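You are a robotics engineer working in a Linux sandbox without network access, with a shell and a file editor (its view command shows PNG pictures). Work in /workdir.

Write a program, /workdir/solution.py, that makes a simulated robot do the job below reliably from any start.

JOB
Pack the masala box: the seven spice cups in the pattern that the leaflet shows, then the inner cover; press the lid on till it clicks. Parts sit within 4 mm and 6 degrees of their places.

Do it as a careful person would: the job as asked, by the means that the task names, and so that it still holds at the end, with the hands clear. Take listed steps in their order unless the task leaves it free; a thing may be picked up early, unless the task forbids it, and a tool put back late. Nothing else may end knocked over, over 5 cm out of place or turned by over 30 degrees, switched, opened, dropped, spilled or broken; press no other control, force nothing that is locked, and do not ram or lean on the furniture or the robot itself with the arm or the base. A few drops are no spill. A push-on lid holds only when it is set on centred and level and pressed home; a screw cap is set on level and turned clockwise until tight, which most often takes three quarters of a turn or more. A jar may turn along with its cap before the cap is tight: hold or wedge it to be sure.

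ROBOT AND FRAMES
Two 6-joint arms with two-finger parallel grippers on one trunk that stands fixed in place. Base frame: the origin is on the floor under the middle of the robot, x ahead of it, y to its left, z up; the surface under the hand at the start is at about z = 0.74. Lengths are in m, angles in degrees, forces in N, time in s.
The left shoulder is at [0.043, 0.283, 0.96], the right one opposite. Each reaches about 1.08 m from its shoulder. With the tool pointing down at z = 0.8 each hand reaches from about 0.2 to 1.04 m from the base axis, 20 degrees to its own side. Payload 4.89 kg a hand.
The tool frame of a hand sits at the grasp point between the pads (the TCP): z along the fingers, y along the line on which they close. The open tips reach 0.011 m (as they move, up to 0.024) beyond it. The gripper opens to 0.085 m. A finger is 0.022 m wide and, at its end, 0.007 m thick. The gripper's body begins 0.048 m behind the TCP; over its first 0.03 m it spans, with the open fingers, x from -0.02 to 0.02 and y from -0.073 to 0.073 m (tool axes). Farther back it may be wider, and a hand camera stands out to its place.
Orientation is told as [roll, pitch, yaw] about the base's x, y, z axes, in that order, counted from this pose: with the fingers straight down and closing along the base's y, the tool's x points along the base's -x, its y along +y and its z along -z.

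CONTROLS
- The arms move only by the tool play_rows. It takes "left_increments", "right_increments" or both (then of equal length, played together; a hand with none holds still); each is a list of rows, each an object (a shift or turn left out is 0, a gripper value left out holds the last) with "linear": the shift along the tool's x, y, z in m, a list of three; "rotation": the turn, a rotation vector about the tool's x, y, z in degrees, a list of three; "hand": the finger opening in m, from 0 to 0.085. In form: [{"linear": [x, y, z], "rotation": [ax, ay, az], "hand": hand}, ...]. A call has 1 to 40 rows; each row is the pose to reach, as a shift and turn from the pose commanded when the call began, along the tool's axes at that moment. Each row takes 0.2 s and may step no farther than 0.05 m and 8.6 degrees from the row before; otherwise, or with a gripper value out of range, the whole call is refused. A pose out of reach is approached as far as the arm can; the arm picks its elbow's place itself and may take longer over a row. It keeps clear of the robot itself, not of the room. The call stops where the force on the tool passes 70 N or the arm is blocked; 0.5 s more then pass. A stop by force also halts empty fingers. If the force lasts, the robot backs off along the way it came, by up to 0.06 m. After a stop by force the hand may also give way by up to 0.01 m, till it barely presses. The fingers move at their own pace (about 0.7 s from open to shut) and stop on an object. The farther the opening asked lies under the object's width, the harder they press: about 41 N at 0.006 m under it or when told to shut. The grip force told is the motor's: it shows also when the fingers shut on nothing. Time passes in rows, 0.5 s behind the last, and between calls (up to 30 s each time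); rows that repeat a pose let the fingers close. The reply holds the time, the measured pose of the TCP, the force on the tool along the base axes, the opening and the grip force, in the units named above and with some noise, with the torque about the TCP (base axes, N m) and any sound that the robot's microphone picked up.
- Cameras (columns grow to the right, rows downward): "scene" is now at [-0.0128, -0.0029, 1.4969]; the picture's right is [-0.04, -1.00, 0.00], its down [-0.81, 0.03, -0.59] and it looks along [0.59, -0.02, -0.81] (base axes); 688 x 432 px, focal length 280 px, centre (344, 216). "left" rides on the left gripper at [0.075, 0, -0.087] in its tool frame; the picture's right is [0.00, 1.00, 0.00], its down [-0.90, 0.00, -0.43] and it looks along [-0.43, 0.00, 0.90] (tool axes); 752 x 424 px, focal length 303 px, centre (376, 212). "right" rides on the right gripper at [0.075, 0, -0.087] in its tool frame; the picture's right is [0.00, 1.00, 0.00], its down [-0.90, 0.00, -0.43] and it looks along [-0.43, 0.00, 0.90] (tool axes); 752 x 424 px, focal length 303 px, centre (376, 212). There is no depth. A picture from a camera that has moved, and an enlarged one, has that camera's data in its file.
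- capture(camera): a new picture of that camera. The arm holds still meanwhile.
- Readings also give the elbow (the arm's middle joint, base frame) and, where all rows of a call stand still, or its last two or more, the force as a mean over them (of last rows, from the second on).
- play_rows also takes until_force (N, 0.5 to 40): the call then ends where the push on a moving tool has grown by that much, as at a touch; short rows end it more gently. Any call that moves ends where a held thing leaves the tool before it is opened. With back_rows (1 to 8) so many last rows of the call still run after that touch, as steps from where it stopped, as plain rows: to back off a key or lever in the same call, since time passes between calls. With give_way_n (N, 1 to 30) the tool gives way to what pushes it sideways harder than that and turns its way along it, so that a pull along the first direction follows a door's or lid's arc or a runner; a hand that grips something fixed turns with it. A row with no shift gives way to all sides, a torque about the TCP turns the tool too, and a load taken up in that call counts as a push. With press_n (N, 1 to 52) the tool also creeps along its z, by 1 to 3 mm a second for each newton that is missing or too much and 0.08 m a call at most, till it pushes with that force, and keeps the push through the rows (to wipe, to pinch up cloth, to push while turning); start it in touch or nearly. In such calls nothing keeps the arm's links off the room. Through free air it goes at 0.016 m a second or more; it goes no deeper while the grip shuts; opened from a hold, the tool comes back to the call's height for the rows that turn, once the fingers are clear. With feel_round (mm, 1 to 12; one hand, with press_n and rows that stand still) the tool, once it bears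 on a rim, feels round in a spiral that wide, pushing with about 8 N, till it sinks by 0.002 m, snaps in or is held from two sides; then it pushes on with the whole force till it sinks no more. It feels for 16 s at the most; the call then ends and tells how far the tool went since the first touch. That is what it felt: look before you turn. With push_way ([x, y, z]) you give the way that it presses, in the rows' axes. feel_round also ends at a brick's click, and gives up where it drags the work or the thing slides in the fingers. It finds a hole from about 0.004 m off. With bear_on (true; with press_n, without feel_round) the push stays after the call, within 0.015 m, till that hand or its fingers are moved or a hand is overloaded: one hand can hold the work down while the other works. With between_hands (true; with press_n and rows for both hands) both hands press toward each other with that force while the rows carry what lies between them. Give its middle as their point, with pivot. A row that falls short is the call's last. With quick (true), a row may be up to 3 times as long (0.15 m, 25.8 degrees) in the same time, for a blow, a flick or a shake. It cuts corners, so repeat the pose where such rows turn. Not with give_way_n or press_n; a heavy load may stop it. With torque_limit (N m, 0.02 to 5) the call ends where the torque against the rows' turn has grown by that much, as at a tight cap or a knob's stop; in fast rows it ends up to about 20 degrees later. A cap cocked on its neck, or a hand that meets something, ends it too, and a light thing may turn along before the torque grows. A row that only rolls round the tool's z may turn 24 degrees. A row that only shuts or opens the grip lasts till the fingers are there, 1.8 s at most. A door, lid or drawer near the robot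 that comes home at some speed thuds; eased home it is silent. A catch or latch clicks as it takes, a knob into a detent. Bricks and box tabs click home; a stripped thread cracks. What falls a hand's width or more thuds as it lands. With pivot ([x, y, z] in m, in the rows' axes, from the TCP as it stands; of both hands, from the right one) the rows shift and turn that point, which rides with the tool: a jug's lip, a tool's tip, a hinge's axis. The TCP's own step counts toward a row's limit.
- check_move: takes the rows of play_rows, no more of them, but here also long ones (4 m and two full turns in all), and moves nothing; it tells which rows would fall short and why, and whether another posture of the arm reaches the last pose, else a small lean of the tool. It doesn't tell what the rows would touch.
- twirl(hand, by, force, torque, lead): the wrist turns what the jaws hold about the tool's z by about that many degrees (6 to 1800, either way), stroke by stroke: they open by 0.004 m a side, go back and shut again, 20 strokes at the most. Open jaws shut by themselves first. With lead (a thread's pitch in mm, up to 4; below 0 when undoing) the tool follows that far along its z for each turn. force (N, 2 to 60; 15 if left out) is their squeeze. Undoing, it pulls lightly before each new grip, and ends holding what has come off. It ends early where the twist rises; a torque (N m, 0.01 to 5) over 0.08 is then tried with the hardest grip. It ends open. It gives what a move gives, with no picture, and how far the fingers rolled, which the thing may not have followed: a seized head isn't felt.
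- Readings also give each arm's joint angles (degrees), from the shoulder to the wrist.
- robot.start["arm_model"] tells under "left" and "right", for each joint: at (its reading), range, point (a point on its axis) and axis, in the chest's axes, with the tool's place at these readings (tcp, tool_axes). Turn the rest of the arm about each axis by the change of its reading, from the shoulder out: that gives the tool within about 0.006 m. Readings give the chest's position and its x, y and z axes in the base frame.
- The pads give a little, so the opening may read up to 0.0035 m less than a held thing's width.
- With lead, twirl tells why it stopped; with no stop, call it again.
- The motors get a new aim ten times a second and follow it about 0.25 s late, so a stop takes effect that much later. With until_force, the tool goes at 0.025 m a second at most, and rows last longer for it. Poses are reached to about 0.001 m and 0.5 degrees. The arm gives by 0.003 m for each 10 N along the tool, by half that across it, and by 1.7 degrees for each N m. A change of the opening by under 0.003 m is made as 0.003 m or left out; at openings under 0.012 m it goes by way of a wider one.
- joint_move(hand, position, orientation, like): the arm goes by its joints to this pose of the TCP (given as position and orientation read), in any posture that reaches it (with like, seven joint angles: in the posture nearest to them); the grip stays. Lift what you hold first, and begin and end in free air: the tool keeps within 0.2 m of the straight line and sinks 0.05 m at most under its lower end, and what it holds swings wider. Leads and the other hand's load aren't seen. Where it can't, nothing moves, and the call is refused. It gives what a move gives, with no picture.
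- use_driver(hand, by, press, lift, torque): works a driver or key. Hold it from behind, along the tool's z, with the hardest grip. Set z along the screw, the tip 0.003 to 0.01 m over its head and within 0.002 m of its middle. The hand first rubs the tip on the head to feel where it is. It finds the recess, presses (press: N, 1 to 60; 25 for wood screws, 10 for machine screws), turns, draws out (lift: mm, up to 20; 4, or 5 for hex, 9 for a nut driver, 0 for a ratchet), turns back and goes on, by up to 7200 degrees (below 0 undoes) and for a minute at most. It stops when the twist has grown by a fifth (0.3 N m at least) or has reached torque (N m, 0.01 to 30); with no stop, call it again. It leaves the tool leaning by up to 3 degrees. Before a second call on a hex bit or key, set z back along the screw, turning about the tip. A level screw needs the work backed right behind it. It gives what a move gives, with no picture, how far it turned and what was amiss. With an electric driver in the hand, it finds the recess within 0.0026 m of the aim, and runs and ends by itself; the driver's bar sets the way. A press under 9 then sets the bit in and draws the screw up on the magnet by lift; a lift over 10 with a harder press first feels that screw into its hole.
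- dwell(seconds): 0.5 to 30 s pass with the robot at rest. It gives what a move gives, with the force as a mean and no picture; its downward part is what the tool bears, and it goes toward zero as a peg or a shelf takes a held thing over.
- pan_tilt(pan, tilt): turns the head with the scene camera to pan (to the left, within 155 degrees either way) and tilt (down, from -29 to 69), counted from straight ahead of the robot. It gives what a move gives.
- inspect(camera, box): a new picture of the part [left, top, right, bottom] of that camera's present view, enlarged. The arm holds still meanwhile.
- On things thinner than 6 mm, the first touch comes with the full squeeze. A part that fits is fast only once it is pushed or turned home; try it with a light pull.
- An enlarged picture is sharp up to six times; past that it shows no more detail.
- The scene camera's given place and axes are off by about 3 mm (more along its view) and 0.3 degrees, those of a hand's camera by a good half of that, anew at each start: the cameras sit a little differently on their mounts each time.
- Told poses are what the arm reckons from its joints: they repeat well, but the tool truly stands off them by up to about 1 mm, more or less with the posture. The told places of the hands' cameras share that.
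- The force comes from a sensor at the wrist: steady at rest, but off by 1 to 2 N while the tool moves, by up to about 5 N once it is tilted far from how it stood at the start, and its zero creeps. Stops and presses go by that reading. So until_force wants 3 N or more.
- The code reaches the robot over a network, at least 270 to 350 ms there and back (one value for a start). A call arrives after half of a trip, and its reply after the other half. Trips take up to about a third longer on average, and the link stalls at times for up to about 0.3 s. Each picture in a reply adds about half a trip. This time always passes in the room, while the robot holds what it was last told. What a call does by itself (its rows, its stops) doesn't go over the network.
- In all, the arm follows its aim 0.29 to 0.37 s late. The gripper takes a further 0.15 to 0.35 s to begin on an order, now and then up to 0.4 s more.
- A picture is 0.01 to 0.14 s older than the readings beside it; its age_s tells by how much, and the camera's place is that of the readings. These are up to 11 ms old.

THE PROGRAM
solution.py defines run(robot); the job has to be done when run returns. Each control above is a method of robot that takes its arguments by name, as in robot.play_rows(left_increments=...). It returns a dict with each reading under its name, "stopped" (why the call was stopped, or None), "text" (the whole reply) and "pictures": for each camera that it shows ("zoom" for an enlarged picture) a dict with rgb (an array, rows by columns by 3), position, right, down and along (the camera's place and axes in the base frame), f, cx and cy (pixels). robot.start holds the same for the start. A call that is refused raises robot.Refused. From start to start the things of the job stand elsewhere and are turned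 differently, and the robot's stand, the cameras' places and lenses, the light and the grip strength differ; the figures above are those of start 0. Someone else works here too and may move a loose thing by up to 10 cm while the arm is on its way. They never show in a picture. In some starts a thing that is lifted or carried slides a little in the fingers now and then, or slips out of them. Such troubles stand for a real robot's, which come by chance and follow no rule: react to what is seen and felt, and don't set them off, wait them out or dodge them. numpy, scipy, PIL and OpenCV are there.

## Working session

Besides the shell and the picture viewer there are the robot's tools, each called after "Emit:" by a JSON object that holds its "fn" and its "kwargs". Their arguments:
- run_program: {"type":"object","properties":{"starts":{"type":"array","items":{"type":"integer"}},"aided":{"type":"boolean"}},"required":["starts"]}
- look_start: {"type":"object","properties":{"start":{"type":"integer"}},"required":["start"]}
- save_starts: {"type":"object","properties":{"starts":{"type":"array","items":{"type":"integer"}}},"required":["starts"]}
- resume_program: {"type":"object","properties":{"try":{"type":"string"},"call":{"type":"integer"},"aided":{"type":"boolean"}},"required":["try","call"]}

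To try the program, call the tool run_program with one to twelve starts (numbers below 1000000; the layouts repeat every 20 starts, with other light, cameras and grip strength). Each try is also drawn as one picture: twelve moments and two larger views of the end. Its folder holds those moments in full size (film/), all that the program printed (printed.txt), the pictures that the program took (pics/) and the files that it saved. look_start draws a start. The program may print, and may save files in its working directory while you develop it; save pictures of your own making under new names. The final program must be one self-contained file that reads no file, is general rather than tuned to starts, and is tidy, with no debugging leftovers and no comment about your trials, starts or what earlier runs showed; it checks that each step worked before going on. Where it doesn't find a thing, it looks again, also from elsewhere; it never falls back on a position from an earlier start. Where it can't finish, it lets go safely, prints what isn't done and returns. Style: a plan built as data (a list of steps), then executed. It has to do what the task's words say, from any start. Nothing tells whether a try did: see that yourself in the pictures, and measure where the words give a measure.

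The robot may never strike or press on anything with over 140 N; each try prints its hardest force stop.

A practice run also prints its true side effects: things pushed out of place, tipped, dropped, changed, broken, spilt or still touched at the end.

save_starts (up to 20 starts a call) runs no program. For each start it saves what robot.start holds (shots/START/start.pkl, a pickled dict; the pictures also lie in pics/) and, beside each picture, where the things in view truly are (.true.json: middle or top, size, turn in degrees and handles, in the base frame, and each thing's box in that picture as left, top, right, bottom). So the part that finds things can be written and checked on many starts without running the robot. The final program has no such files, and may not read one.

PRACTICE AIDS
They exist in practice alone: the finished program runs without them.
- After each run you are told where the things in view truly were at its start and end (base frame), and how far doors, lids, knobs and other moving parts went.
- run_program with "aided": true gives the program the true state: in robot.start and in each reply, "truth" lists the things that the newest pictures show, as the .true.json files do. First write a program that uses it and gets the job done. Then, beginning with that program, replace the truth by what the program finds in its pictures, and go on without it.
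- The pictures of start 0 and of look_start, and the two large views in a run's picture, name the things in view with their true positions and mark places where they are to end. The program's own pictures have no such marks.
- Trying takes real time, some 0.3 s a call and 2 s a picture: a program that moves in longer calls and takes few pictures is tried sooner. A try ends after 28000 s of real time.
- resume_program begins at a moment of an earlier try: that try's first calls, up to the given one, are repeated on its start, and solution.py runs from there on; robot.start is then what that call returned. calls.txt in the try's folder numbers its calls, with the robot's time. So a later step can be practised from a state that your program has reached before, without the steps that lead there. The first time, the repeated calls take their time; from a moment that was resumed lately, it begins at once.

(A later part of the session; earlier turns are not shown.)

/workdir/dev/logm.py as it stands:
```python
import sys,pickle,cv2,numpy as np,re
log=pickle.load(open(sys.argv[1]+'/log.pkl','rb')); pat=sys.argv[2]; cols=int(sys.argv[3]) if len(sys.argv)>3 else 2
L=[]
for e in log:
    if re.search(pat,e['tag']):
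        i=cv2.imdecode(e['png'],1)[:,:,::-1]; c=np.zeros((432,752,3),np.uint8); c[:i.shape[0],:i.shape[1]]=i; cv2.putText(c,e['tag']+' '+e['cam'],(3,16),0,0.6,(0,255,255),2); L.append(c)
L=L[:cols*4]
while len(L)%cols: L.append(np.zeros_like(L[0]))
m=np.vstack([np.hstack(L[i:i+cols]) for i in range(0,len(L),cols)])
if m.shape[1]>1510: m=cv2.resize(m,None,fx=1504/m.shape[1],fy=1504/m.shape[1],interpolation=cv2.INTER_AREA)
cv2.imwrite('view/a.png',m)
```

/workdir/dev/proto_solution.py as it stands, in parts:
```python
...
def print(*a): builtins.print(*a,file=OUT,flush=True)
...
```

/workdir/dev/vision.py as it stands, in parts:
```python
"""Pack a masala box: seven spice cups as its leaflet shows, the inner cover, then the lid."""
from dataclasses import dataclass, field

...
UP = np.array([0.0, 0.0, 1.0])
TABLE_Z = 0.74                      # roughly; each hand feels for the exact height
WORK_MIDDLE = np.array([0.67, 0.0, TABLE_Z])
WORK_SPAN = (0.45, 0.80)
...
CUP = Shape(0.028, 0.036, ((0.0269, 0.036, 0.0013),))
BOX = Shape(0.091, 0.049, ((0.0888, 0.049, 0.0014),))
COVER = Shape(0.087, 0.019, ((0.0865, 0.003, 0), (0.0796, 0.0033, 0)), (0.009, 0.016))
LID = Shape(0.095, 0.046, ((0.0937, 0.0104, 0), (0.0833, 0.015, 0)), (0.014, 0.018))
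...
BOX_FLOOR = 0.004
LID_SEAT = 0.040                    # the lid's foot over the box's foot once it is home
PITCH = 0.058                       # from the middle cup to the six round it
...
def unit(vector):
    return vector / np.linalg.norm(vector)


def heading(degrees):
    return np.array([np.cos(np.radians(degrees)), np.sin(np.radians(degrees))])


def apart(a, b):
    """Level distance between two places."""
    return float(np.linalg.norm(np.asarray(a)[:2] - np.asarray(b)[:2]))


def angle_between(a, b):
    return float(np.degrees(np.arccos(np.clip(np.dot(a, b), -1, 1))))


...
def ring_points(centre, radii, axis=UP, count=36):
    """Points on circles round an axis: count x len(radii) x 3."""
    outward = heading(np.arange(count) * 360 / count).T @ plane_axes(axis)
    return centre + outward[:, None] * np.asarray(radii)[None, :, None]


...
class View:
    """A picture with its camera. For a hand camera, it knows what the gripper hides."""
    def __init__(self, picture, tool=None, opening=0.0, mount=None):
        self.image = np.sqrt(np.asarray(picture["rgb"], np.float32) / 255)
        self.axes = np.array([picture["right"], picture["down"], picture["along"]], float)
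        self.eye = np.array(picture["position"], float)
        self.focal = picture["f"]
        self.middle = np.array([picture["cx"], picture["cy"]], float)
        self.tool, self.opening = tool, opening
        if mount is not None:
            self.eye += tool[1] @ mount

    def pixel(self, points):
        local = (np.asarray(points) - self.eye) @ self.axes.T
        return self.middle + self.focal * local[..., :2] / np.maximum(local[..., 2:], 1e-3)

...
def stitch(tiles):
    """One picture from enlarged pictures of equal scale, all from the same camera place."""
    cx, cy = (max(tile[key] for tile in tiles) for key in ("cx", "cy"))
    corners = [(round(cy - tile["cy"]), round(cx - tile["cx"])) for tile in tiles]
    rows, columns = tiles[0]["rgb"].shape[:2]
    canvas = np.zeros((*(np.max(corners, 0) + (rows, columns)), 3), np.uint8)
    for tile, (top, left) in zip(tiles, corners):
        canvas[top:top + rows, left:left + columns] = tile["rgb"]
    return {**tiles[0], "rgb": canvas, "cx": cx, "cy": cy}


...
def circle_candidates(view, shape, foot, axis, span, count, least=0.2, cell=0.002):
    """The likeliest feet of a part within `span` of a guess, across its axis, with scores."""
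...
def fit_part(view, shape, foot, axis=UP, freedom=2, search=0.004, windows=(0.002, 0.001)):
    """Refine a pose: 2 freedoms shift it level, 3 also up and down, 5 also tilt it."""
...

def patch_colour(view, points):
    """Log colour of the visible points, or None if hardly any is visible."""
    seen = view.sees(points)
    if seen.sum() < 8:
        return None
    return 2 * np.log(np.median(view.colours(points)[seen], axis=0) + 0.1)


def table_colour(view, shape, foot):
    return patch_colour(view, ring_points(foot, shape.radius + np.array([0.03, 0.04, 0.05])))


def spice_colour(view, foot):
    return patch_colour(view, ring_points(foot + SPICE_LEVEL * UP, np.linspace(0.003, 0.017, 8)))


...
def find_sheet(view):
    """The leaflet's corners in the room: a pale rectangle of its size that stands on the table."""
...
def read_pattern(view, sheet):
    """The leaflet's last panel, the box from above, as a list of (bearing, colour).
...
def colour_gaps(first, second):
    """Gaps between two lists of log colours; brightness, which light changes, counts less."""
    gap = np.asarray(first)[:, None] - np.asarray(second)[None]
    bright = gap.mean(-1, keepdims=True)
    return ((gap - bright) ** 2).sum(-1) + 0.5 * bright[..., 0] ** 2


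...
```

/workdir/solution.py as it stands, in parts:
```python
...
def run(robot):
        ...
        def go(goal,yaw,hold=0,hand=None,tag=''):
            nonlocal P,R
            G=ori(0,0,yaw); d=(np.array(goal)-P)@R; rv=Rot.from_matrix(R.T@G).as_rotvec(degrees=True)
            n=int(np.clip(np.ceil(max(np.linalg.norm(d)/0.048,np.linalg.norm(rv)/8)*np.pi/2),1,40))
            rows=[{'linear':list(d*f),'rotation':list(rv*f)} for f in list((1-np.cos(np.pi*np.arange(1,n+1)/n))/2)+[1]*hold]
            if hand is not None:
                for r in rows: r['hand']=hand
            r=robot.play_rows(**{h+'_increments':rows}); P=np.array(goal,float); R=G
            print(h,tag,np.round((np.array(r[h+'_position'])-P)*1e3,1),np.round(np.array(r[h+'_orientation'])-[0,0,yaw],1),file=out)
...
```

```bash
cd /workdir && cat > dev/main.py <<'E'


# ---------------------------------------------------------------- the hands

REACH = (0.28, 0.895)               # from an arm's upright axis, with the tool pointing down
TIP = 0.0238                        # how far the fingertips reach beyond the TCP
FINGER_WIDTH = 0.022
WIDE = 0.085
TRAVEL = 0.13                       # an empty hand's TCP over the table
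TOUCH_N = 4


class Trouble(Exception):
    """A step has not worked out. It may be tried again."""


def tool_axes(roll=0.0, pitch=0.0, yaw=0.0):
    turn = Rotation.from_euler("xyz", [roll, pitch, yaw], degrees=True)
    return turn.as_matrix() @ np.diag([-1.0, 1.0, -1.0])


def turn_onto(start, end):
    """The least rotation that takes one direction to another."""
    return Rotation.from_quat([*np.cross(start, end), 1 + np.dot(start, end)]).as_matrix()


def camera_pose(picture):
    return np.array(picture["position"]), np.array([picture[k] for k in ("right", "down", "along")])


class Hand:
    """One arm with its gripper and camera."""

    def __init__(self, robot, name):
        self.robot, self.name = robot, name
        self.pivot = np.add(robot.start["chest position"],
                            robot.start["arm_model"][name]["point"][0])
        self.note(robot.start)
        self.aim = self.place
        eye, camera = camera_pose(robot.start["pictures"][name])
        self.eye_in_tool, self.tool_in_camera = (eye - self.place) @ self.axes, camera @ self.axes
        self.mount = np.zeros(3)    # how far the camera sits off its told place, in tool axes
        self.table = TABLE_Z
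        self.load = None
        self.grasp = None           # the load's foot and axis, in tool axes
        self.clicked = False

    def note(self, reply):
        self.place = np.array(reply[f"{self.name}_position"])
        self.axes = tool_axes(*reply[f"{self.name}_orientation"])
        self.opening = reply[f"{self.name}_opening"]

    def reaches(self, place):
        return REACH[0] <= apart(place, self.pivot) <= REACH[1]

    def posture(self, place, yaw=0.0):
        """Tool axes for a place: upright if that reaches it, else leaning out as far as needed."""
        x, y = (place - self.pivot)[:2]
        short = np.hypot(x, y) - REACH[1]
        if short <= 0:
            return tool_axes(yaw=yaw)
        return tool_axes(0, *np.degrees([-min(short / 0.22, 0.5), np.arctan2(y, x)]))

    def look(self):
        picture = self.robot.capture(camera=self.name)["pictures"][self.name]
        eye, camera = camera_pose(picture)
        axes = Rotation.from_matrix(camera.T @ self.tool_in_camera).as_matrix()
        return View(picture, (eye - axes @ self.eye_in_tool, axes), self.opening, self.mount)

    def play(self, rows, goal, **options):
        """Run rows that should end at `goal`. Tells whether they were stopped."""
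        reply = self.robot.play_rows(**{f"{self.name}_increments": rows}, **options)
        self.note(reply)
        self.clicked |= bool(re.search(r"heard:.*(snap|click)", reply["text"]))
        arrived = np.linalg.norm(self.place - goal) < 0.0015 and not reply["stopped"]
        self.aim = goal + 0.3 * (self.place - goal) if arrived else self.place
        if self.load and "left the tool" in (reply["stopped"] or ""):
            part, self.load = self.load, None
            part.foot = np.append(self.place[:2], self.table)
            raise Trouble(f"the {part.name} slipped out of the fingers")
        return bool(reply["stopped"])

    def move(self, *path, axes, opening=None, speed=0.24):
        """Go through free air along a path, setting off and arriving gently."""
        path = np.array([self.aim, *path])
        marks = np.append(0, np.cumsum(np.linalg.norm(np.diff(path, axis=0), axis=1)))
        turn = Rotation.from_matrix(self.axes.T @ axes).as_rotvec(degrees=True)
        steps = max(marks[-1] / (0.2 * speed), np.linalg.norm(turn) / 8) * np.pi / 2
        count = int(np.clip(np.ceil(steps), 1, 40))
        rows = []
        for share in (1 - np.cos(np.pi * np.arange(1, count + 1) / count)) / 2:
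            point = np.array([np.interp(share * marks[-1], marks, line) for line in path.T])
            rows.append({"linear": list((point - self.aim) @ self.axes),
                         "rotation": list(share * turn),
                         **({} if opening is None else {"hand": opening})})
        self.play(rows, path[-1])
        if np.linalg.norm(self.place - path[-1]) > 0.02:
            raise Trouble(f"the {self.name} hand did not get where it was sent")

    def creep(self, goal, force=TOUCH_N):
        """Go straight and slowly until something resists. Tells how much of the way is left."""
        way = goal - self.aim
        count = int(np.clip(np.ceil(np.linalg.norm(way) / 0.002), 1, 40))
        rows = [{"linear": list(way @ self.axes * (k + 1) / count)} for k in range(count)]
        stopped = self.play(rows, goal, until_force=force)
        return float((goal - self.place) @ unit(way)) if stopped else 0.0

    def set_opening(self, opening):
        self.play([{"hand": opening}], self.aim)

    def press(self, force, **options):
        self.play([{}] * 6, self.aim, press_n=force, **options)
        self.aim = self.place

    def rise(self, height=TRAVEL, speed=0.12):
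        if self.place[2] < self.table + height - 0.005:
            self.move(np.append(self.aim[:2], self.table + height), axes=self.axes, speed=speed)

    def note_grasp(self, foot, axis, place, axes):
        self.grasp = (foot - place) @ axes, axis @ axes

    def carrying_pose(self, foot, yaw=None):
        """The tool's place and axes that have the load stand level with its foot at `foot`."""
        offset, axis = self.grasp
        axes = self.axes if yaw is None else tool_axes(yaw=yaw)
        axes = turn_onto(axes @ axis, UP) @ axes
        return foot - axes @ offset, axes


# ---------------------------------------------------------------- the job

@dataclass(frozen=True)
class Grip:
    """How a part is taken: the fingertips' height over its foot, and the three openings."""
    height: float
    approach: float
    hold: float
    release: float


# Packed cups leave no room for fingers between them, so the fingers spread inside the rim.
GRIPS = {CUP: Grip(0.0305, 0.022, 0.039, 0.029),
         COVER: Grip(0.0055, 0.04, 0.0, 0.04),
         LID: Grip(0.026, 0.05, 0.0, 0.05)}
CARRY = BOX.height + 0.015          # a carried part's foot over the table
LOOKOUTS = (((0.50, 0.50, 1.08), 0), ((0.36, 0.66, 1.08), 12), ((0.62, 0.55, 1.10), -12))
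VANTAGES = ((0.0, 0.0, TRAVEL), (-0.04, 0.0, 0.22))
TOLERANCE = 0.0022
TILT_TOLERANCE = 2.5
PRESSES_N = (28, 40, 50)


@dataclass(eq=False)
class Part:
    name: str
    shape: Shape
    seat: np.ndarray = None         # where its foot belongs, from the box's foot
    foot: np.ndarray = None         # where it was last seen; None if it has to be looked for
    axis: np.ndarray = field(default_factory=UP.copy)
    home: np.ndarray = None         # where it last stood on the table
    colour: np.ndarray = None
    packed: bool = False


class Job:
    """What is known of the table, and the actions that the plan is made of."""

    def __init__(self, robot):
        self.robot = robot
        self.hands = [Hand(robot, "left"), Hand(robot, "right")]
        self.box = Part("box", BOX)
        self.cups = [Part(f"cup no. {k + 1}", CUP) for k in range(7)]
        self.cover = Part("inner cover", COVER, seat=(BOX_FLOOR + CUP.height) * UP)
        self.lid = Part("lid", LID, seat=LID_SEAT * UP)
        self.parts = [self.cover, self.lid, self.box, *self.cups]
        self.sheet = self.printed = None

    # ------------------------------------------------------------ getting about

    def travel(self, hand, goal, axes, opening=None):
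        """Move one hand with the other out of its way. Go sideways only in front of the leaflet."""
        for other in self.hands:
            if other is not hand:
                self.park(other)
        path = [goal]
        if self.sheet is not None and apart(hand.place, goal) > 0.05:
            limit = self.sheet[:, 0].min() - 0.10
            path = [np.append(min(end[0], limit), end[1:]) for end in (hand.aim, goal)] + path
        hand.move(*path, axes=axes, opening=opening, speed=0.18 if hand.load else 0.24)

    def park(self, hand, rest=LOOKOUTS[0][0]):
        rest = np.array(rest) * (1, np.sign(hand.pivot[1]), 1)
        if np.linalg.norm(hand.place - rest) > 0.02:
            hand.rise()
            hand.move(rest, axes=tool_axes())

    def yaw_at(self, foot):
        """Over the ring of cups, the fingers close along the box's wall to keep clear of it."""
        if not PITCH / 2 < apart(foot, self.box.foot) < BOX.radius:
            return 0.0
        x, y = (foot - self.box.foot)[:2]
        return (np.degrees(np.arctan2(y, x)) + 90) % 180 - 90

    def hand_for(self, part, box_foot):
        """The nearer hand of those that reach a part and its seat. Knobs allow a leaning tool."""
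        able = [hand for hand in self.hands if hand.reaches(box_foot + part.seat)
                and (hand.reaches(part.foot) or hand is self.nearest(part.foot) and part.shape.knob)]
        return min(able, key=lambda hand: apart(hand.pivot, part.foot), default=None)

    def nearest(self, place):
        return min(self.hands, key=lambda hand: apart(hand.pivot, place))

    # ------------------------------------------------------------ looking from afar

    def lookouts(self):
        """Turn the head and stand the hands aside, in another way each time."""
        for rest, pan in LOOKOUTS:
            for hand in self.hands:
                self.park(hand, rest)
            yield self.robot.pan_tilt(pan=pan, tilt=50)

    def enlarged(self, box):
        return self.robot.inspect(camera="scene", box=[int(edge) for edge in box])["pictures"]["zoom"]

    def overviews(self):
        rows, columns = self.robot.start["pictures"]["scene"]["rgb"].shape[:2]
        corners = [(round(u * columns), round(v * rows)) for v in (0.16, 0.43) for u in (0.17, 0.47)]
        for _ in self.lookouts():
            yield View(stitch([self.enlarged((u, v, u + 0.364 * columns, v + 0.364 * rows))
                               for u, v in corners]))
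            for hand in self.hands:
                yield hand.look()

    def read_leaflet(self):
        for _ in self.lookouts():
            whole = View(self.robot.capture(camera="scene")["pictures"]["scene"])
            self.sheet = find_sheet(whole)
            if self.sheet is None:
                continue
            corners = whole.pixel(self.sheet)
            box = np.clip([corners.min(0) - 15, corners.max(0) + 15], 0, whole.image.shape[1::-1])
            pattern = read_pattern(View(self.enlarged(box.ravel())), self.sheet)
            if pattern:
                self.printed = [colour for _, colour in pattern]
                for cup, (bearing, _) in zip(self.cups, pattern):
                    offset = (0, 0) if bearing is None else PITCH * heading(bearing)
                    cup.seat = np.append(offset, BOX_FLOOR)
                return
        raise Trouble("the leaflet could not be read")

    def survey(self):
        """Find every part that is not packed yet, and tell the cups apart by their spices."""
        wanted = [part for part in self.parts if not part.packed]
        for part in wanted:
            part.foot, part.axis = None, UP
        spices = {}
        for view in self.overviews():
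            for shape in (COVER, LID, BOX, CUP):
                missing = [part for part in wanted if part.shape is shape and part.foot is None]
                for part, foot in zip(missing, self.sightings(view, shape)):
                    part.foot = part.home = foot
                    if shape is CUP:
                        spices[part] = spice_colour(view, foot) - table_colour(view, CUP, foot)
            if all(part.foot is not None for part in wanted):
                break
        else:
            raise Trouble("not found: " + ", ".join(p.name for p in wanted if p.foot is None))
        self.follow_box()
        if spices:
            self.name_cups(list(spices), list(spices.values()))

    def sightings(self, view, shape):
        """The feet of parts of one shape that stand clear of all that is known, best first."""
        for foot, score in circle_candidates(view, shape, WORK_MIDDLE, UP, WORK_SPAN, 16, 0.6):
            outline = view.pixel(self.sheet).astype(np.float32)
            on_sheet = cv2.pointPolygonTest(outline, tuple(view.pixel(foot)), False) > 0
            if not on_sheet and self.clearance(foot, shape) > -0.02:
                fit = fit_part(view, shape, foot)
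                if score + fit.support / 2 > 0.9:
                    yield fit.foot

    def clearance(self, foot, shape, apart_from=None):
        others = [part for part in self.parts
                  if part.foot is not None and not part.packed and part is not apart_from]
        return min((apart(foot, part.foot) - shape.radius - part.shape.radius for part in others),
                   default=1.0)

    def name_cups(self, cups, spices):
        """Share out the places where cups were seen: by the print at first, later by memory."""
        feet = [cup.foot for cup in cups]
        if cups[0].colour is None:
            order = match_to_print(self.printed, spices)
        else:
            order = linear_sum_assignment(colour_gaps([cup.colour for cup in cups], spices))[1]
        for cup, index in zip(cups, order):
            cup.foot = cup.home = feet[index]
            cup.colour = spices[index]

    # ------------------------------------------------------------ looking from close by

    def follow_box(self):
        for part in self.parts:
            if part.packed:
                part.foot = self.box.foot + part.seat

    def over_box(self, part):
        return apart(part.foot, self.box.foot) < BOX.radius + part.shape.radius - 0.01

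    def see(self, view, hand, part, span=0.13):
        """Look for a part round its last place in a hand's picture. Tells whether it is there."""
        ground = np.append(part.foot[:2], hand.table)
        guesses = [(ground, UP)]
        if part is not self.box and self.over_box(part):
            guesses.insert(0, (ground + part.seat[2] * UP, UP))
        if part.shape.knob:
            guesses += [(part.foot, part.axis), (ground + BOX.height * UP, UP)]
            guesses += [(ground + part.shape.radius * np.hypot(*axis[:2]) * UP, axis)
                        for axis in leaning_axes(UP, (16, 26))]
        taken = [other.foot for other in self.cups if part.shape is CUP and other is not part]
        fit = find_part(view, part.shape, guesses, span, taken)
        if fit:
            part.foot, part.axis = fit.foot, fit.axis
            if part is self.box:
                self.follow_box()
            elif not self.over_box(part):
                part.home = np.append(fit.foot[:2], hand.table)
        return fit is not None

    def visit(self, hand, part, opening):
        """Bring a hand over a part and measure where it is, following it if it has been moved."""
        vantages = iter(VANTAGES)
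        vantage = next(vantages)
        for _ in range(5):
            goal = np.append(part.foot[:2], hand.table) + vantage
            self.travel(hand, goal, hand.posture(goal), opening if vantage is VANTAGES[0] else WIDE)
            view = hand.look()
            if not self.see(view, hand, part):
                vantage = next(vantages, None)
                if vantage is None:
                    break
            elif apart(goal, part.foot) < 0.025:
                return view
            else:
                vantage = VANTAGES[0]
        part.foot = None
        raise Trouble(f"the {part.name} is not where it was")

    def gauge(self, hand):
        """On the empty box, find how the hand's camera sits on it and how high the table is."""
        self.get_ready()
        hand.mount = np.zeros(3)
        self.visit(hand, self.box, GRIPS[CUP].approach)
        if not hand.reaches(self.box.foot):
            raise Trouble("the box is out of reach")
        equations, feet = [], []
        for yaw in (-60, 60, 0):
            self.travel(hand, self.box.foot + 0.16 * UP, tool_axes(yaw=yaw))
            view = hand.look()
            if not self.see(view, hand, self.box, span=0.02):
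                raise Trouble("the box has been moved")
            equations.append(np.c_[np.eye(3)[:, :2], -view.tool[1]])
            feet.append(fit_part(view, BOX, self.box.foot, freedom=3).foot)
        floor = self.box.foot + (BOX_FLOOR + TIP) * UP
        hand.move(floor + 0.02 * UP, axes=tool_axes(), speed=0.12)
        if not hand.creep(floor - 0.012 * UP, force=3):
            raise Trouble("the box's floor was not felt")
        hand.table = hand.place[2] - TIP - BOX_FLOOR
        hand.rise()
        equations, feet = np.vstack(equations), np.ravel(feet - hand.table * UP)
        solution = np.linalg.lstsq(equations, feet, rcond=None)[0]
        if np.abs(equations @ solution - feet).max() > 0.0008 or abs(solution[4]) > 0.006:
            raise Trouble("the looks at the box do not agree")
        hand.mount = solution[2:]

    # ------------------------------------------------------------ keeping things within reach

    def get_ready(self):
        """See that every loose part is found, and that a hand reaches both it and its seat."""
        if any(part.foot is None for part in self.parts):
            self.survey()
        loose = [part for part in self.parts if not part.packed and part is not self.box]
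        for cup in self.cups:
            if cup in loose and not self.over_box(cup):
                self.pull(cup, lambda foot: any(hand.reaches(foot) for hand in self.hands))
        self.pull(self.box, lambda foot: all(hand.reaches(foot) for hand in self.hands)
                  and all(self.hand_for(part, foot) for part in loose))

    def pull(self, part, suits):
        """Unless its place suits, hook the rim of a cup or the box and slide it to one that does."""
        hand = self.nearest(part.foot)
        if not suits(part.foot):
            self.visit(hand, part, 0.0)
        if suits(part.foot):
            return
        shifts = [np.append(length * heading(bearing), 0) for length in np.arange(0.01, 0.2, 0.005)
                  for bearing in range(90, 271, 10)]
        shifts = [shift for shift in shifts if suits(part.foot + shift - 0.008 * unit(shift))]
        if not shifts:
            raise Trouble(f"no place suits the {part.name}")
        shift = min(shifts, key=lambda shift: np.linalg.norm(shift) - 5 * min(
            0, *(self.clearance(part.foot + share * shift, part.shape, part) - 0.005
                 for share in (0.5, 1))))
        hook = part.foot + (part.shape.radius - 0.022) * unit(shift)
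        axes = hand.posture(hook)
        hook = hook + (part.shape.height - 0.005 + FINGER_WIDTH / 2 * abs(axes[2, 0])) * UP
        hook = hook - TIP * axes[:, 2]
        self.travel(hand, hook + 0.02 * UP, axes)
        if hand.creep(hook) > 0.002:
            raise Trouble(f"the fingers did not get inside the rim of the {part.name}")
        hand.creep(hook + shift + 0.01 * unit(shift), force=15)
        hand.creep(hand.aim - 0.005 * unit(shift))
        hand.rise()
        part.foot = part.foot + shift
        self.visit(hand, part, 0.0)
        if not suits(part.foot):
            raise Trouble(f"the {part.name} is still out of reach")

    # ------------------------------------------------------------ packing

    def pick(self, hand, part):
        """Take a part that the hand has just visited, and lift it clear of everything."""
        grip = GRIPS[part.shape]
        self.visit(hand, part, grip.approach)
        if part.shape is CUP and not hand.reaches(part.foot):
            raise Trouble(f"the {part.name} is out of this hand's reach")
        axes = hand.posture(part.foot, self.yaw_at(part.foot) if part.shape is CUP else 0.0)
        if part.axis @ UP < np.cos(np.radians(TILT_TOLERANCE)):
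            axes = turn_onto(UP, part.axis) @ axes

        def tool_place(height):
            height += FINGER_WIDTH / 2 * abs(axes[:, 0] @ part.axis)
            return part.foot + height * part.axis - TIP * axes[:, 2]

        for _ in range(3):
            hand.move(tool_place(part.shape.height + 0.012), axes=axes, speed=0.15)
            if not self.see(hand.look(), hand, part, span=0.012):
                raise Trouble(f"the {part.name} has been moved")
            if apart(hand.place, tool_place(part.shape.height + 0.012)) < 0.0015:
                break
        if hand.creep(tool_place(grip.height)) > 0.002:
            raise Trouble(f"the fingers did not get down to the {part.name}")
        hand.set_opening(grip.hold)
        if part.shape.knob and abs(hand.opening - 2 * part.shape.knob[0]) > 0.005:
            hand.set_opening(grip.release)
            raise Trouble(f"the fingers missed the knob of the {part.name}")
        hand.load, part.packed = part, False
        hand.note_grasp(part.foot, part.axis, hand.place, hand.axes)
        lowest = part.foot[2] - part.shape.radius * np.hypot(*part.axis[:2])
        hand.move(hand.aim + max(hand.table + CARRY - lowest, 0.02) * UP, axes=axes, speed=0.12)

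    def see_load(self, hand):
        """Measure how the load sits in the fingers now. Returns the picture."""
        view, part = hand.look(), hand.load
        place, axes = view.tool
        foot, axis = place + axes @ hand.grasp[0], axes @ hand.grasp[1]
        guesses = [(foot, axis)] + [(foot, other) for other in leaning_axes(axis, (6, 12))]
        fit = find_part(view, part.shape, guesses, 0.008, held=True)
        if fit is None:
            raise Trouble(f"the {part.name} is not in the fingers as it should be")
        hand.note_grasp(fit.foot, fit.axis if part.shape.knob else -axes[:, 2], place, axes)
        return view

    def line_up(self, hand, part):
        """Hold the load level over its seat. Returns the tool's place once the load is seated."""
        for _ in range(5):
            view = self.see_load(hand)
            arrived = apart(hand.place, self.box.foot + part.seat) < 0.03
            if arrived and part.shape is CUP and not self.see(view, hand, self.box):
                self.box.foot = None
                raise Trouble("the box is not where it was")
            seat = np.append(self.box.foot[:2], hand.table) + part.seat
            if not hand.reaches(seat):
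                raise Trouble(f"the seat of the {part.name} is out of reach")
            place, axes = hand.carrying_pose(seat, None if part.shape.knob else self.yaw_at(seat))
            if (arrived and apart(place, hand.aim) < 0.0008
                    and angle_between(axes[:, 2], hand.axes[:, 2]) < 1):
                return place
            self.travel(hand, place + (CARRY - part.seat[2]) * UP, axes)
        raise Trouble(f"the {part.name} could not be lined up with its seat")

    def set_in(self, hand, part):
        """Lower the load onto its seat: a cup to just over the floor, the others till they bear."""
        for _ in range(3):
            place = self.line_up(hand, part)
            hover = hand.aim
            hand.creep(place + (-0.003 if part.shape.knob else 0.0007) * UP)
            if hand.place[2] - place[2] < (0.004 if part.shape.knob else 0.0025):
                return self.let_go(hand)
            hand.move(hover, axes=hand.axes, speed=0.12)
        raise Trouble(f"the {part.name} does not go down to its seat")

    def let_go(self, hand):
        part, hand.load = hand.load, None
        part.foot, part.axis = hand.place + hand.axes @ hand.grasp[0], UP
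        hand.set_opening(GRIPS[part.shape].release)
        hand.rise()

    def put_back(self, hand):
        """Stand the load on the table where it came from."""
        part = hand.load
        place, axes = hand.carrying_pose(np.append(part.home[:2], hand.table),
                                         None if part.shape.knob else 0.0)
        hand.rise(place[2] + CARRY - hand.table)
        self.travel(hand, place + CARRY * UP, axes)
        hand.creep(place - (0.01 if part.shape.knob else 0.0) * UP)
        self.let_go(hand)

    def seated(self, hand, part):
        """Whether a part, as last seen, lies at its seat within the tolerances."""
        seat = np.append(self.box.foot[:2], hand.table) + part.seat
        return (apart(part.foot, seat) < TOLERANCE and abs(part.foot[2] - seat[2]) < 0.004
                and angle_between(part.axis, UP) < TILT_TOLERANCE)

    def pack(self, part):
        """Move one part to its seat and check that it lies there."""
        self.get_ready()
        hand = self.hand_for(part, self.box.foot)
        if part.shape.knob:
            if self.over_box(part):
                self.pick(hand, part)
                self.put_back(hand)
            self.visit(hand, self.box, WIDE)    # once carried, the part hides the box
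        self.pick(hand, part)
        self.set_in(hand, part)
        view = hand.look()
        seen = (part is self.lid or self.see(view, hand, self.box)) and self.see(view, hand, part)
        part.packed = seen and self.seated(hand, part)
        if not part.packed:
            raise Trouble(f"the {part.name} does not lie at its seat")

    def check_pattern(self):
        """With all cups in view, correct any that has shifted, then compare with the leaflet."""
        for _ in range(4):
            self.get_ready()
            hand = self.nearest(self.box.foot)
            view = self.visit(hand, self.box, WIDE)
            astray = [cup for cup in self.cups
                      if not (self.see(view, hand, cup, span=0.015) and self.seated(hand, cup))]
            if not astray:
                spices = [spice_colour(view, cup.foot) for cup in self.cups]
                if list(match_to_print(self.printed, spices)) != list(range(7)):
                    raise Trouble("the spices do not lie as the leaflet shows them")
                return
            for cup in astray:
                self.pack(cup)
        raise Trouble("the cups do not stay at their seats")

    def press_lid(self):
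        """Press on the knob with shut fingers till the lid clicks, then check that it is level."""
        hand = self.nearest(self.lid.foot)
        self.visit(hand, self.lid, 0.0)
        axes = hand.posture(self.lid.foot)
        knob = self.lid.foot + LID.height * UP - TIP * axes[:, 2]
        hand.move(knob + 0.01 * UP, axes=axes, speed=0.12)
        if not hand.creep(knob - 0.008 * UP):
            raise Trouble("the lid's knob was not felt")
        for force in PRESSES_N:
            hand.press(force)
            if any(other.clicked for other in self.hands):
                break
        hand.rise()
        self.visit(hand, self.lid, 0.0)
        if not any(other.clicked for other in self.hands):
            raise Trouble("the lid did not click")
        if (abs(self.lid.foot[2] - hand.table - LID_SEAT) > 0.003
                or angle_between(self.lid.axis, UP) > TILT_TOLERANCE):
            raise Trouble("the lid does not sit level on the box")

    def clear_hands(self):
        for hand in self.hands:
            self.park(hand)

    def make_safe(self):
        """After trouble: put down what is held and get the fingers up."""
        for hand in self.hands:
            if hand.load:
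                self.put_back(hand)
            hand.rise()


# ---------------------------------------------------------------- the plan

ATTEMPTS = 6


@dataclass
class Step:
    text: str
    action: callable
    arguments: tuple = ()


def make_plan(job):
    return [
        Step("read the leaflet", job.read_leaflet),
        Step("find the parts", job.survey),
        *(Step(f"gauge the {hand.name} hand", job.gauge, (hand,)) for hand in job.hands),
        *(Step(f"set {cup.name} in its place", job.pack, (cup,)) for cup in job.cups),
        Step("check the pattern", job.check_pattern),
        Step("lay the inner cover on the cups", job.pack, (job.cover,)),
        Step("set the lid on", job.pack, (job.lid,)),
        Step("press the lid till it clicks", job.press_lid),
        Step("take the hands clear", job.clear_hands),
    ]


def succeeds(robot, text, action, *arguments):
    try:
        action(*arguments)
    except (Trouble, robot.Refused) as trouble:
        print(f"{text}: {trouble}")
        return False
    return True


def carry_out(job, step):
    for _ in range(ATTEMPTS):
        if succeeds(job.robot, step.text, step.action, *step.arguments):
            return True
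        if not any(succeeds(job.robot, "make safe", job.make_safe) for _ in range(3)):
            break
    return False


def run(robot):
    job = Job(robot)
    plan = make_plan(job)
    while plan and carry_out(job, plan[0]):
        plan.pop(0)
    if plan:
        succeeds(robot, "take the hands clear", job.clear_hands)
        print("Not done:", "; ".join(step.text for step in plan))
    else:
        print("The box is packed and its lid has clicked home.")
E
python3 - <<'E'
s=open('/workdir/dev/vision.py').read()
s=s.replace('from dataclasses import','import re\nfrom dataclasses import',1) if 'import re\n' not in s else s
if 'def find_part' not in s:
    s=s.replace('def patch_colour(view, points):','''def leaning_axes(axis, tilts):
    return [unit(point) for point in
            ring_points(axis, np.tan(np.radians(tilts)), axis, 8).transpose(1, 0, 2).reshape(-1, 3)]


def find_part(view, shape, guesses, span, taken=(), held=False):
    """A part's pose from the first guess (foot, axis) that leads to it, or None."""
    freedom, windows = (5, (0.004, 0.002, 0.001)) if shape.knob else (2 + held, (0.002, 0.001))
    for foot, axis in guesses:
        candidates = circle_candidates(view, shape, foot, axis, (span, span), 3 + 2 * len(taken))
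        free = [place for place, _ in candidates
                if all(apart(place, other) > 0.04 for other in taken)]
        fits = [fit_part(view, shape, place, axis, freedom, windows=windows) for place in free[:3]]
        best = max(fits, key=lambda fit: fit.support, default=None)
        if best and best.support > (0.7 if shape.knob else 0.5):
            return best
    return None


def patch_colour(view, points):''')
open('/workdir/dev/vision.py','w').write(s)
E
cat > dev/spy.py <<'E'


# ======== development wrapper (not part of the final program) ========
import pickle as _pickle, builtins as _bi, sys as _sys, traceback as _tb, time as _time
_OUT = open("out.txt", "w")
np.set_printoptions(precision=1, suppress=True, linewidth=200)
def _log(*a): _bi.print(*a, file=_OUT, flush=True)
class _Spy:
    def __init__(s, robot):
        s._r = robot; s.start = robot.start; s.Refused = robot.Refused; s.T = {}; s.log = []; s.n = 0; s.t = 0; s.state = dict(robot.start); s.first = {}
        s._truth(robot.start)
    def _truth(s, rep):
        for t in rep.get("truth") or []:
            o = s.T.get(t["name"]); s.T[t["name"]] = t
            busy = [h.load for h in getattr(s, "job").hands if h.load] if hasattr(s, "job") else []
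            if o and np.linalg.norm(np.subtract(o["centre"], t["centre"])) > 0.015 and not busy:
                _log("   ~moved", t["name"], o["centre"], t["centre"], o["yaw"], t["yaw"], t["tilt"])
    def __getattr__(s, name):
        def call(**kw):
            s.n += 1
            rep = getattr(s._r, name)(**kw); s._truth(rep); s.t = rep.get("time_s", s.t)
            s.state.update({k: v for k, v in rep.items() if k.startswith(("left", "right"))})
            f = _sys._getframe(1); st = []
            while f and len(st) < 5: st.append(f.f_code.co_name); f = f.f_back
            tag = "<".join(x for x in st if x not in ("look", "play", "succeeds", "carry_out", "run", "wrapped"))
            extra = [l for l in rep["text"].split("\n") if not l.startswith(("left", "right", "chest", "head", "time", "taken"))]
            if name == "play_rows" and (extra or "until_force" in kw or "press_n" in kw):
                h = "left" if "left_increments" in kw else "right"
                _log(f"   #{s.n} {s.t}s {tag}", rep[h + "_position"], rep[h + "_orientation"], "F", rep[h + "_wrist_force"], "M", rep[h + "_wrist_torque"], rep[h + "_opening"], [e[:70] for e in extra])
            for k, pic in (rep.get("pictures") or {}).items():
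                s.log.append(dict(tag=f"{s.n} {tag}", cam=kw.get("camera", k), pic={a: b for a, b in pic.items() if a != "rgb"}, png=cv2.imencode(".jpg", pic["rgb"], [1, 97])[1], truth=rep.get("truth"), state={k: v for k, v in s.state.items() if k.startswith(("left", "right"))}, mounts={h.name: (h.mount, h.table) for h in s.job.hands}))
            return rep
        return call
    def true(s, foot, shape):
        key = {CUP: "cup", BOX: "round masala", COVER: "inner cover", LID: "domed"}[shape]
        c = [t for n, t in s.T.items() if key in n]
        return min(c, key=lambda t: apart(t["centre"], foot)) if c else None
_run, _find, _succeeds, _Job = run, find_part, succeeds, Job
def find_part(view, shape, guesses, span, taken=(), held=False):
    t0 = _time.process_time(); fit = _find(view, shape, guesses, span, taken, held); t = _SPY.true(guesses[0][0] if fit is None else fit.foot, shape)
    nm = {CUP: "cup", BOX: "box", COVER: "cover", LID: "lid"}[shape]
    msg = "NONE" if fit is None else f"sup {fit.support:.2f} at {np.round(fit.foot, 4).tolist()} tilt {fit.tilt:.1f}"
    if t and fit: msg += f" err {(fit.foot + fit.axis * shape.height / 2 - t['centre']) * 1e3} true tilt {t['tilt']}"
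    _log(f"      see #{_SPY.n} {nm}{' held' if held else ''} {msg} {_time.process_time() - t0:.1f}s")
    return fit
def succeeds(robot, text, action, *arguments):
    _log(f"STEP #{_SPY.n} {_SPY.t}s", text)
    def wrapped(*a):
        try: action(*a)
        except (Trouble, robot.Refused) as e: _log("TROUBLE", text, e); raise
    ok = _succeeds(robot, text, wrapped, *arguments)
    job = _SPY.job
    if "gauge" in text: _log("   mount", arguments[0].mount * 1e3, round(arguments[0].table, 4))
    if "cup no" in text and ok:
        c = arguments[0]; _log("   PLACED", (c.foot - job.box.foot - c.seat) * 1e3, (_SPY.true(c.foot, CUP) or {}).get("name"))
    return ok
_match = match_to_print
def match_to_print(printed, spices):
    m = _match(printed, spices); st = lambda c: (np.array(c) - np.mean(c, 0)) / (np.array(c) - np.mean(c, 0)).std()
    G = colour_gaps(st(printed), st(spices))[:, m]
    _log("   MATCH", m, "margin %.2f %d %d" % min((G[i, j] + G[j, i] - G[i, i] - G[j, j], i, j) for i in range(7) for j in range(i)))
    return m
class Job(_Job):
    def __init__(s, robot): super().__init__(robot); robot.job = s
def _hook(robot): pass
#HOOK
def run(robot):
    global _SPY
    _SPY = _Spy(robot)
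    try: _hook(_SPY); _run(_SPY)
    except Exception: _log(_tb.format_exc()); raise
    finally:
        _pickle.dump(_SPY.log, open("log.pkl", "wb"))
        if _SPY.T:
            B = np.array(_SPY.true((0, 0), BOX)["centre"])
            want = dict(chilli=0, coriander=-60, cumin=-120, cardamom=180, salt=120, mustard=60, turmeric=None, white=None, domed=None)
            res = []
            for k, a in want.items():
                t = [t for n, t in _SPY.T.items() if n.startswith(k)][0]
                res.append(f"{k[:4]} {apart(t['centre'], B[:2] + (0 if a is None else 0.058 * heading(a))) * 1e3:.1f}/{t['tilt']}")
            _log("RESULT", *res, t["foot_top_z"])
E
cat > dev/build.sh <<'E'
#!/bin/bash
# build.sh final | dev [hookfile]
cd /workdir
if [ "$1" = final ]; then cat dev/vision.py dev/main.py > solution.py
else cat dev/vision.py dev/main.py > solution.py; if [ -n "$2" ]; then sed "/^#HOOK/r $2" dev/spy.py >> solution.py; else cat dev/spy.py >> solution.py; fi; fi
python3 -m py_compile solution.py && wc -l solution.py
E
chmod +x dev/build.sh; dev/build.sh dev; python3 -m pyflakes solution.py 2>&1 | head
```

```text
1106 solution.py
python3.13: No module named pyflakes
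```

Emit:
{"fn": "run_program", "kwargs": {"starts": [0], "aided": true}}

```text
start 0: the program crashed; ended at 0 s after 0 calls; force stops 0; side effects: none; picture: runs/011_start0/film.png
truly, at the start (base frame, m): round masala box middle [0.599, -0.044, 0.764], turned -94.0 degrees; turmeric cup middle [0.383, -0.262, 0.758], turned -4.0 degrees; chilli powder cup middle [0.436, -0.119, 0.758], turned 132.0 degrees; mustard seed cup middle [0.67, -0.517, 0.758], turned -120.0 degrees; salt cup middle [0.433, 0.116, 0.758], turned -103.0 degrees; cardamom cup middle [0.5, -0.282, 0.758], turned -6.0 degrees; cumin cup middle [0.368, 0.222, 0.758], turned -54.0 degrees; coriander seed cup middle [0.791, -0.445, 0.758], turned -69.0 degrees; white-rimmed inner cover middle [0.699, -0.258, 0.749], turned -93.0 degrees; domed masala box lid middle [0.694, 0.331, 0.763], turned -70.0 degrees; masala box leaflet middle [0.924, -0.063, 0.873], turned -89.0 degrees
truly, at the end (base frame, m): round masala box middle [0.599, -0.044, 0.764], turned -94.0 degrees; turmeric cup middle [0.383, -0.262, 0.758], turned -4.0 degrees; chilli powder cup middle [0.436, -0.119, 0.758], turned 132.0 degrees; mustard seed cup middle [0.67, -0.517, 0.758], turned -120.0 degrees; salt cup middle [0.433, 0.116, 0.758], turned -103.0 degrees; cardamom cup middle [0.5, -0.282, 0.758], turned -6.0 degrees; cumin cup middle [0.368, 0.222, 0.758], turned -54.0 degrees; coriander seed cup middle [0.791, -0.445, 0.758], turned -69.0 degrees; white-rimmed inner cover middle [0.699, -0.258, 0.749], turned -93.0 degrees; domed masala box lid middle [0.694, 0.331, 0.763], turned -70.0 degrees; masala box leaflet middle [0.924, -0.063, 0.873], turned -89.0 degrees
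Traceback (most recent call last):
  File "solution.py", line 1094, in run
    _SPY = _Spy(robot)
  File "solution.py", line 1036, in __init__
    s._truth(robot.start)
    ~~~~~~~~^^^^^^^^^^^^^
  File "solution.py", line 1040, in _truth
    busy = [h.load for h in getattr(s, "job").hands if h.load] if hasattr(s, "job") else []
                            ^^^^^^^^^^^^^^^^^^^^^^^
AttributeError: 'function' object has no attribute 'hands'
```

```bash
cd /workdir && sed -i 's/ if hasattr(s, "job") else \[\]/ if "job" in s.__dict__ else []/' dev/spy.py && dev/build.sh dev
```

```text
1106 solution.py
```

Emit:
{"fn": "run_program", "kwargs": {"starts": [0], "aided": true}}

```text
start 0: the program ran to its end; ended at 121 s after 61 calls; force stops 0; side effects: none; picture: runs/012_start0/film.png
truly, at the start (base frame, m): round masala box middle [0.599, -0.044, 0.764], turned -94.0 degrees; turmeric cup middle [0.383, -0.262, 0.758], turned -4.0 degrees; chilli powder cup middle [0.436, -0.119, 0.758], turned 132.0 degrees; mustard seed cup middle [0.67, -0.517, 0.758], turned -120.0 degrees; salt cup middle [0.433, 0.116, 0.758], turned -103.0 degrees; cardamom cup middle [0.5, -0.282, 0.758], turned -6.0 degrees; cumin cup middle [0.368, 0.222, 0.758], turned -54.0 degrees; coriander seed cup middle [0.791, -0.445, 0.758], turned -69.0 degrees; white-rimmed inner cover middle [0.699, -0.258, 0.749], turned -93.0 degrees; domed masala box lid middle [0.694, 0.331, 0.763], turned -70.0 degrees; masala box leaflet middle [0.924, -0.063, 0.873], turned -89.0 degrees
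truly, at the end (base frame, m): round masala box middle [0.599, -0.044, 0.764], turned -94.0 degrees; turmeric cup middle [0.383, -0.262, 0.758], turned -4.0 degrees; chilli powder cup middle [0.436, -0.119, 0.758], turned 132.0 degrees; mustard seed cup middle [0.67, -0.517, 0.758], turned -120.0 degrees; salt cup middle [0.433, 0.116, 0.758], turned -103.0 degrees; cardamom cup middle [0.5, -0.282, 0.758], turned -6.0 degrees; cumin cup middle [0.368, 0.222, 0.758], turned -54.0 degrees; coriander seed cup middle [0.791, -0.445, 0.758], turned -69.0 degrees; white-rimmed inner cover middle [0.699, -0.258, 0.749], turned -93.0 degrees; domed masala box lid middle [0.694, 0.331, 0.763], turned -70.0 degrees
gauge the right hand: the box has been moved
gauge the right hand: the box has been moved
gauge the right hand: the box is not where it was
gauge the right hand: the box has been moved
gauge the right hand: the box has been moved
gauge the right hand: the box has been moved
Not done: gauge the right hand; set cup no. 1 in its place; set cup no. 2 in its place; set cup no. 3 in its place; set cup no. 4 in its place; set cup no. 5 in its place; set cup no. 6 in its place; set cup no. 7 in its place; check the pattern; lay the inner cover on the cups; set the lid on; press the lid till it clicks; take the hands clear
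```

```bash
cd /workdir && cut -c1-200 runs/012_start0/out.txt | head -50; python3 dev/logm.py runs/012_start0 'gauge' 2
```

```text
STEP #0 0s read the leaflet
STEP #5 6.9s find the parts
   MATCH [5 4 6 0 2 1 3] margin 0.94 2 0
STEP #10 10.8s gauge the left hand
      see #12 box sup 0.62 at [0.6005, -0.0424, 0.74] tilt 0.0 err [1.5 1.6 0.5] true tilt 0 0.1s
      see #14 box sup 0.62 at [0.6001, -0.0427, 0.74] tilt 0.0 err [1.1 1.3 0.5] true tilt 0 0.1s
      see #16 box sup 0.53 at [0.6004, -0.0421, 0.74] tilt 0.0 err [1.4 1.9 0.5] true tilt 0 0.1s
      see #18 box sup 0.67 at [0.6002, -0.0423, 0.74] tilt 0.0 err [1.2 1.7 0.5] true tilt 0 0.1s
   #20 40.8s creep<gauge [0.6001, -0.0422, 0.7682] [-0.1, -0.2, -0.1] F [0.6, -0.2, 0.8] M [0.01, 0.04, -0.01] 0.022 ['stopped in row 12 (left hand): the force on the tool changed by as muc']
   mount [ 0.2  0.1 -1.4] 0.7404
STEP #21 43.1s gauge the right hand
      see #24 box NONE 0.1s
      see #26 box sup 0.51 at [0.5986, -0.0417, 0.74] tilt 0.0 err [-0.4  2.3  0.5] true tilt 0 0.1s
      see #28 box sup 0.60 at [0.5997, -0.0421, 0.74] tilt 0.0 err [0.7 1.9 0.5] true tilt 0 0.1s
      see #30 box NONE 0.1s
TROUBLE gauge the right hand the box has been moved
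   mount [0. 0. 0.] 0.74
STEP #30 61.5s make safe
STEP #30 61.5s gauge the right hand
      see #32 box sup 0.57 at [0.6001, -0.0419, 0.74] tilt 0.0 err [1.1 2.1 0.5] true tilt 0 0.1s
      see #34 box NONE 0.1s
TROUBLE gauge the right hand the box has been moved
   mount [0. 0. 0.] 0.74
STEP #34 69.4s make safe
STEP #34 69.4s gauge the right hand
      see #36 box NONE 0.1s
      see #38 box NONE 0.1s
TROUBLE gauge the right hand the box is not where it was
   mount [0. 0. 0.] 0.74
STEP #38 76.2s make safe
STEP #38 76.2s gauge the right hand
      see #46 box sup 0.52 at [0.5996, -0.0414, 0.74] tilt 0.0 err [0.6 2.6 0.5] true tilt 0 0.1s
      see #48 box NONE 0.1s
TROUBLE gauge the right hand the box has been moved
   mount [0. 0. 0.] 0.74
STEP #48 94.9s make safe
STEP #48 94.9s gauge the right hand
      see #50 box NONE 0.1s
      see #52 box sup 0.52 at [0.5985, -0.0419, 0.74] tilt 0.0 err [-0.5  2.1  0.5] true tilt 0 0.1s
      see #54 box sup 0.52 at [0.5999, -0.0421, 0.74] tilt 0.0 err [0.9 1.9 0.5] true tilt 0 0.1s
      see #56 box NONE 0.1s
TROUBLE gauge the right hand the box has been moved
   mount [0. 0. 0.] 0.74
STEP #56 108.0s make safe
STEP #56 108.0s gauge the right hand
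      see #58 box sup 0.57 at [0.6001, -0.042, 0.74] tilt 0.0 err [1.1 2.  0.5] true tilt 0 0.1s
      see #60 box NONE 0.1s
TROUBLE gauge the right hand the box has been moved
   mount [0. 0. 0.] 0.74
STEP #60 115.8s make safe
```

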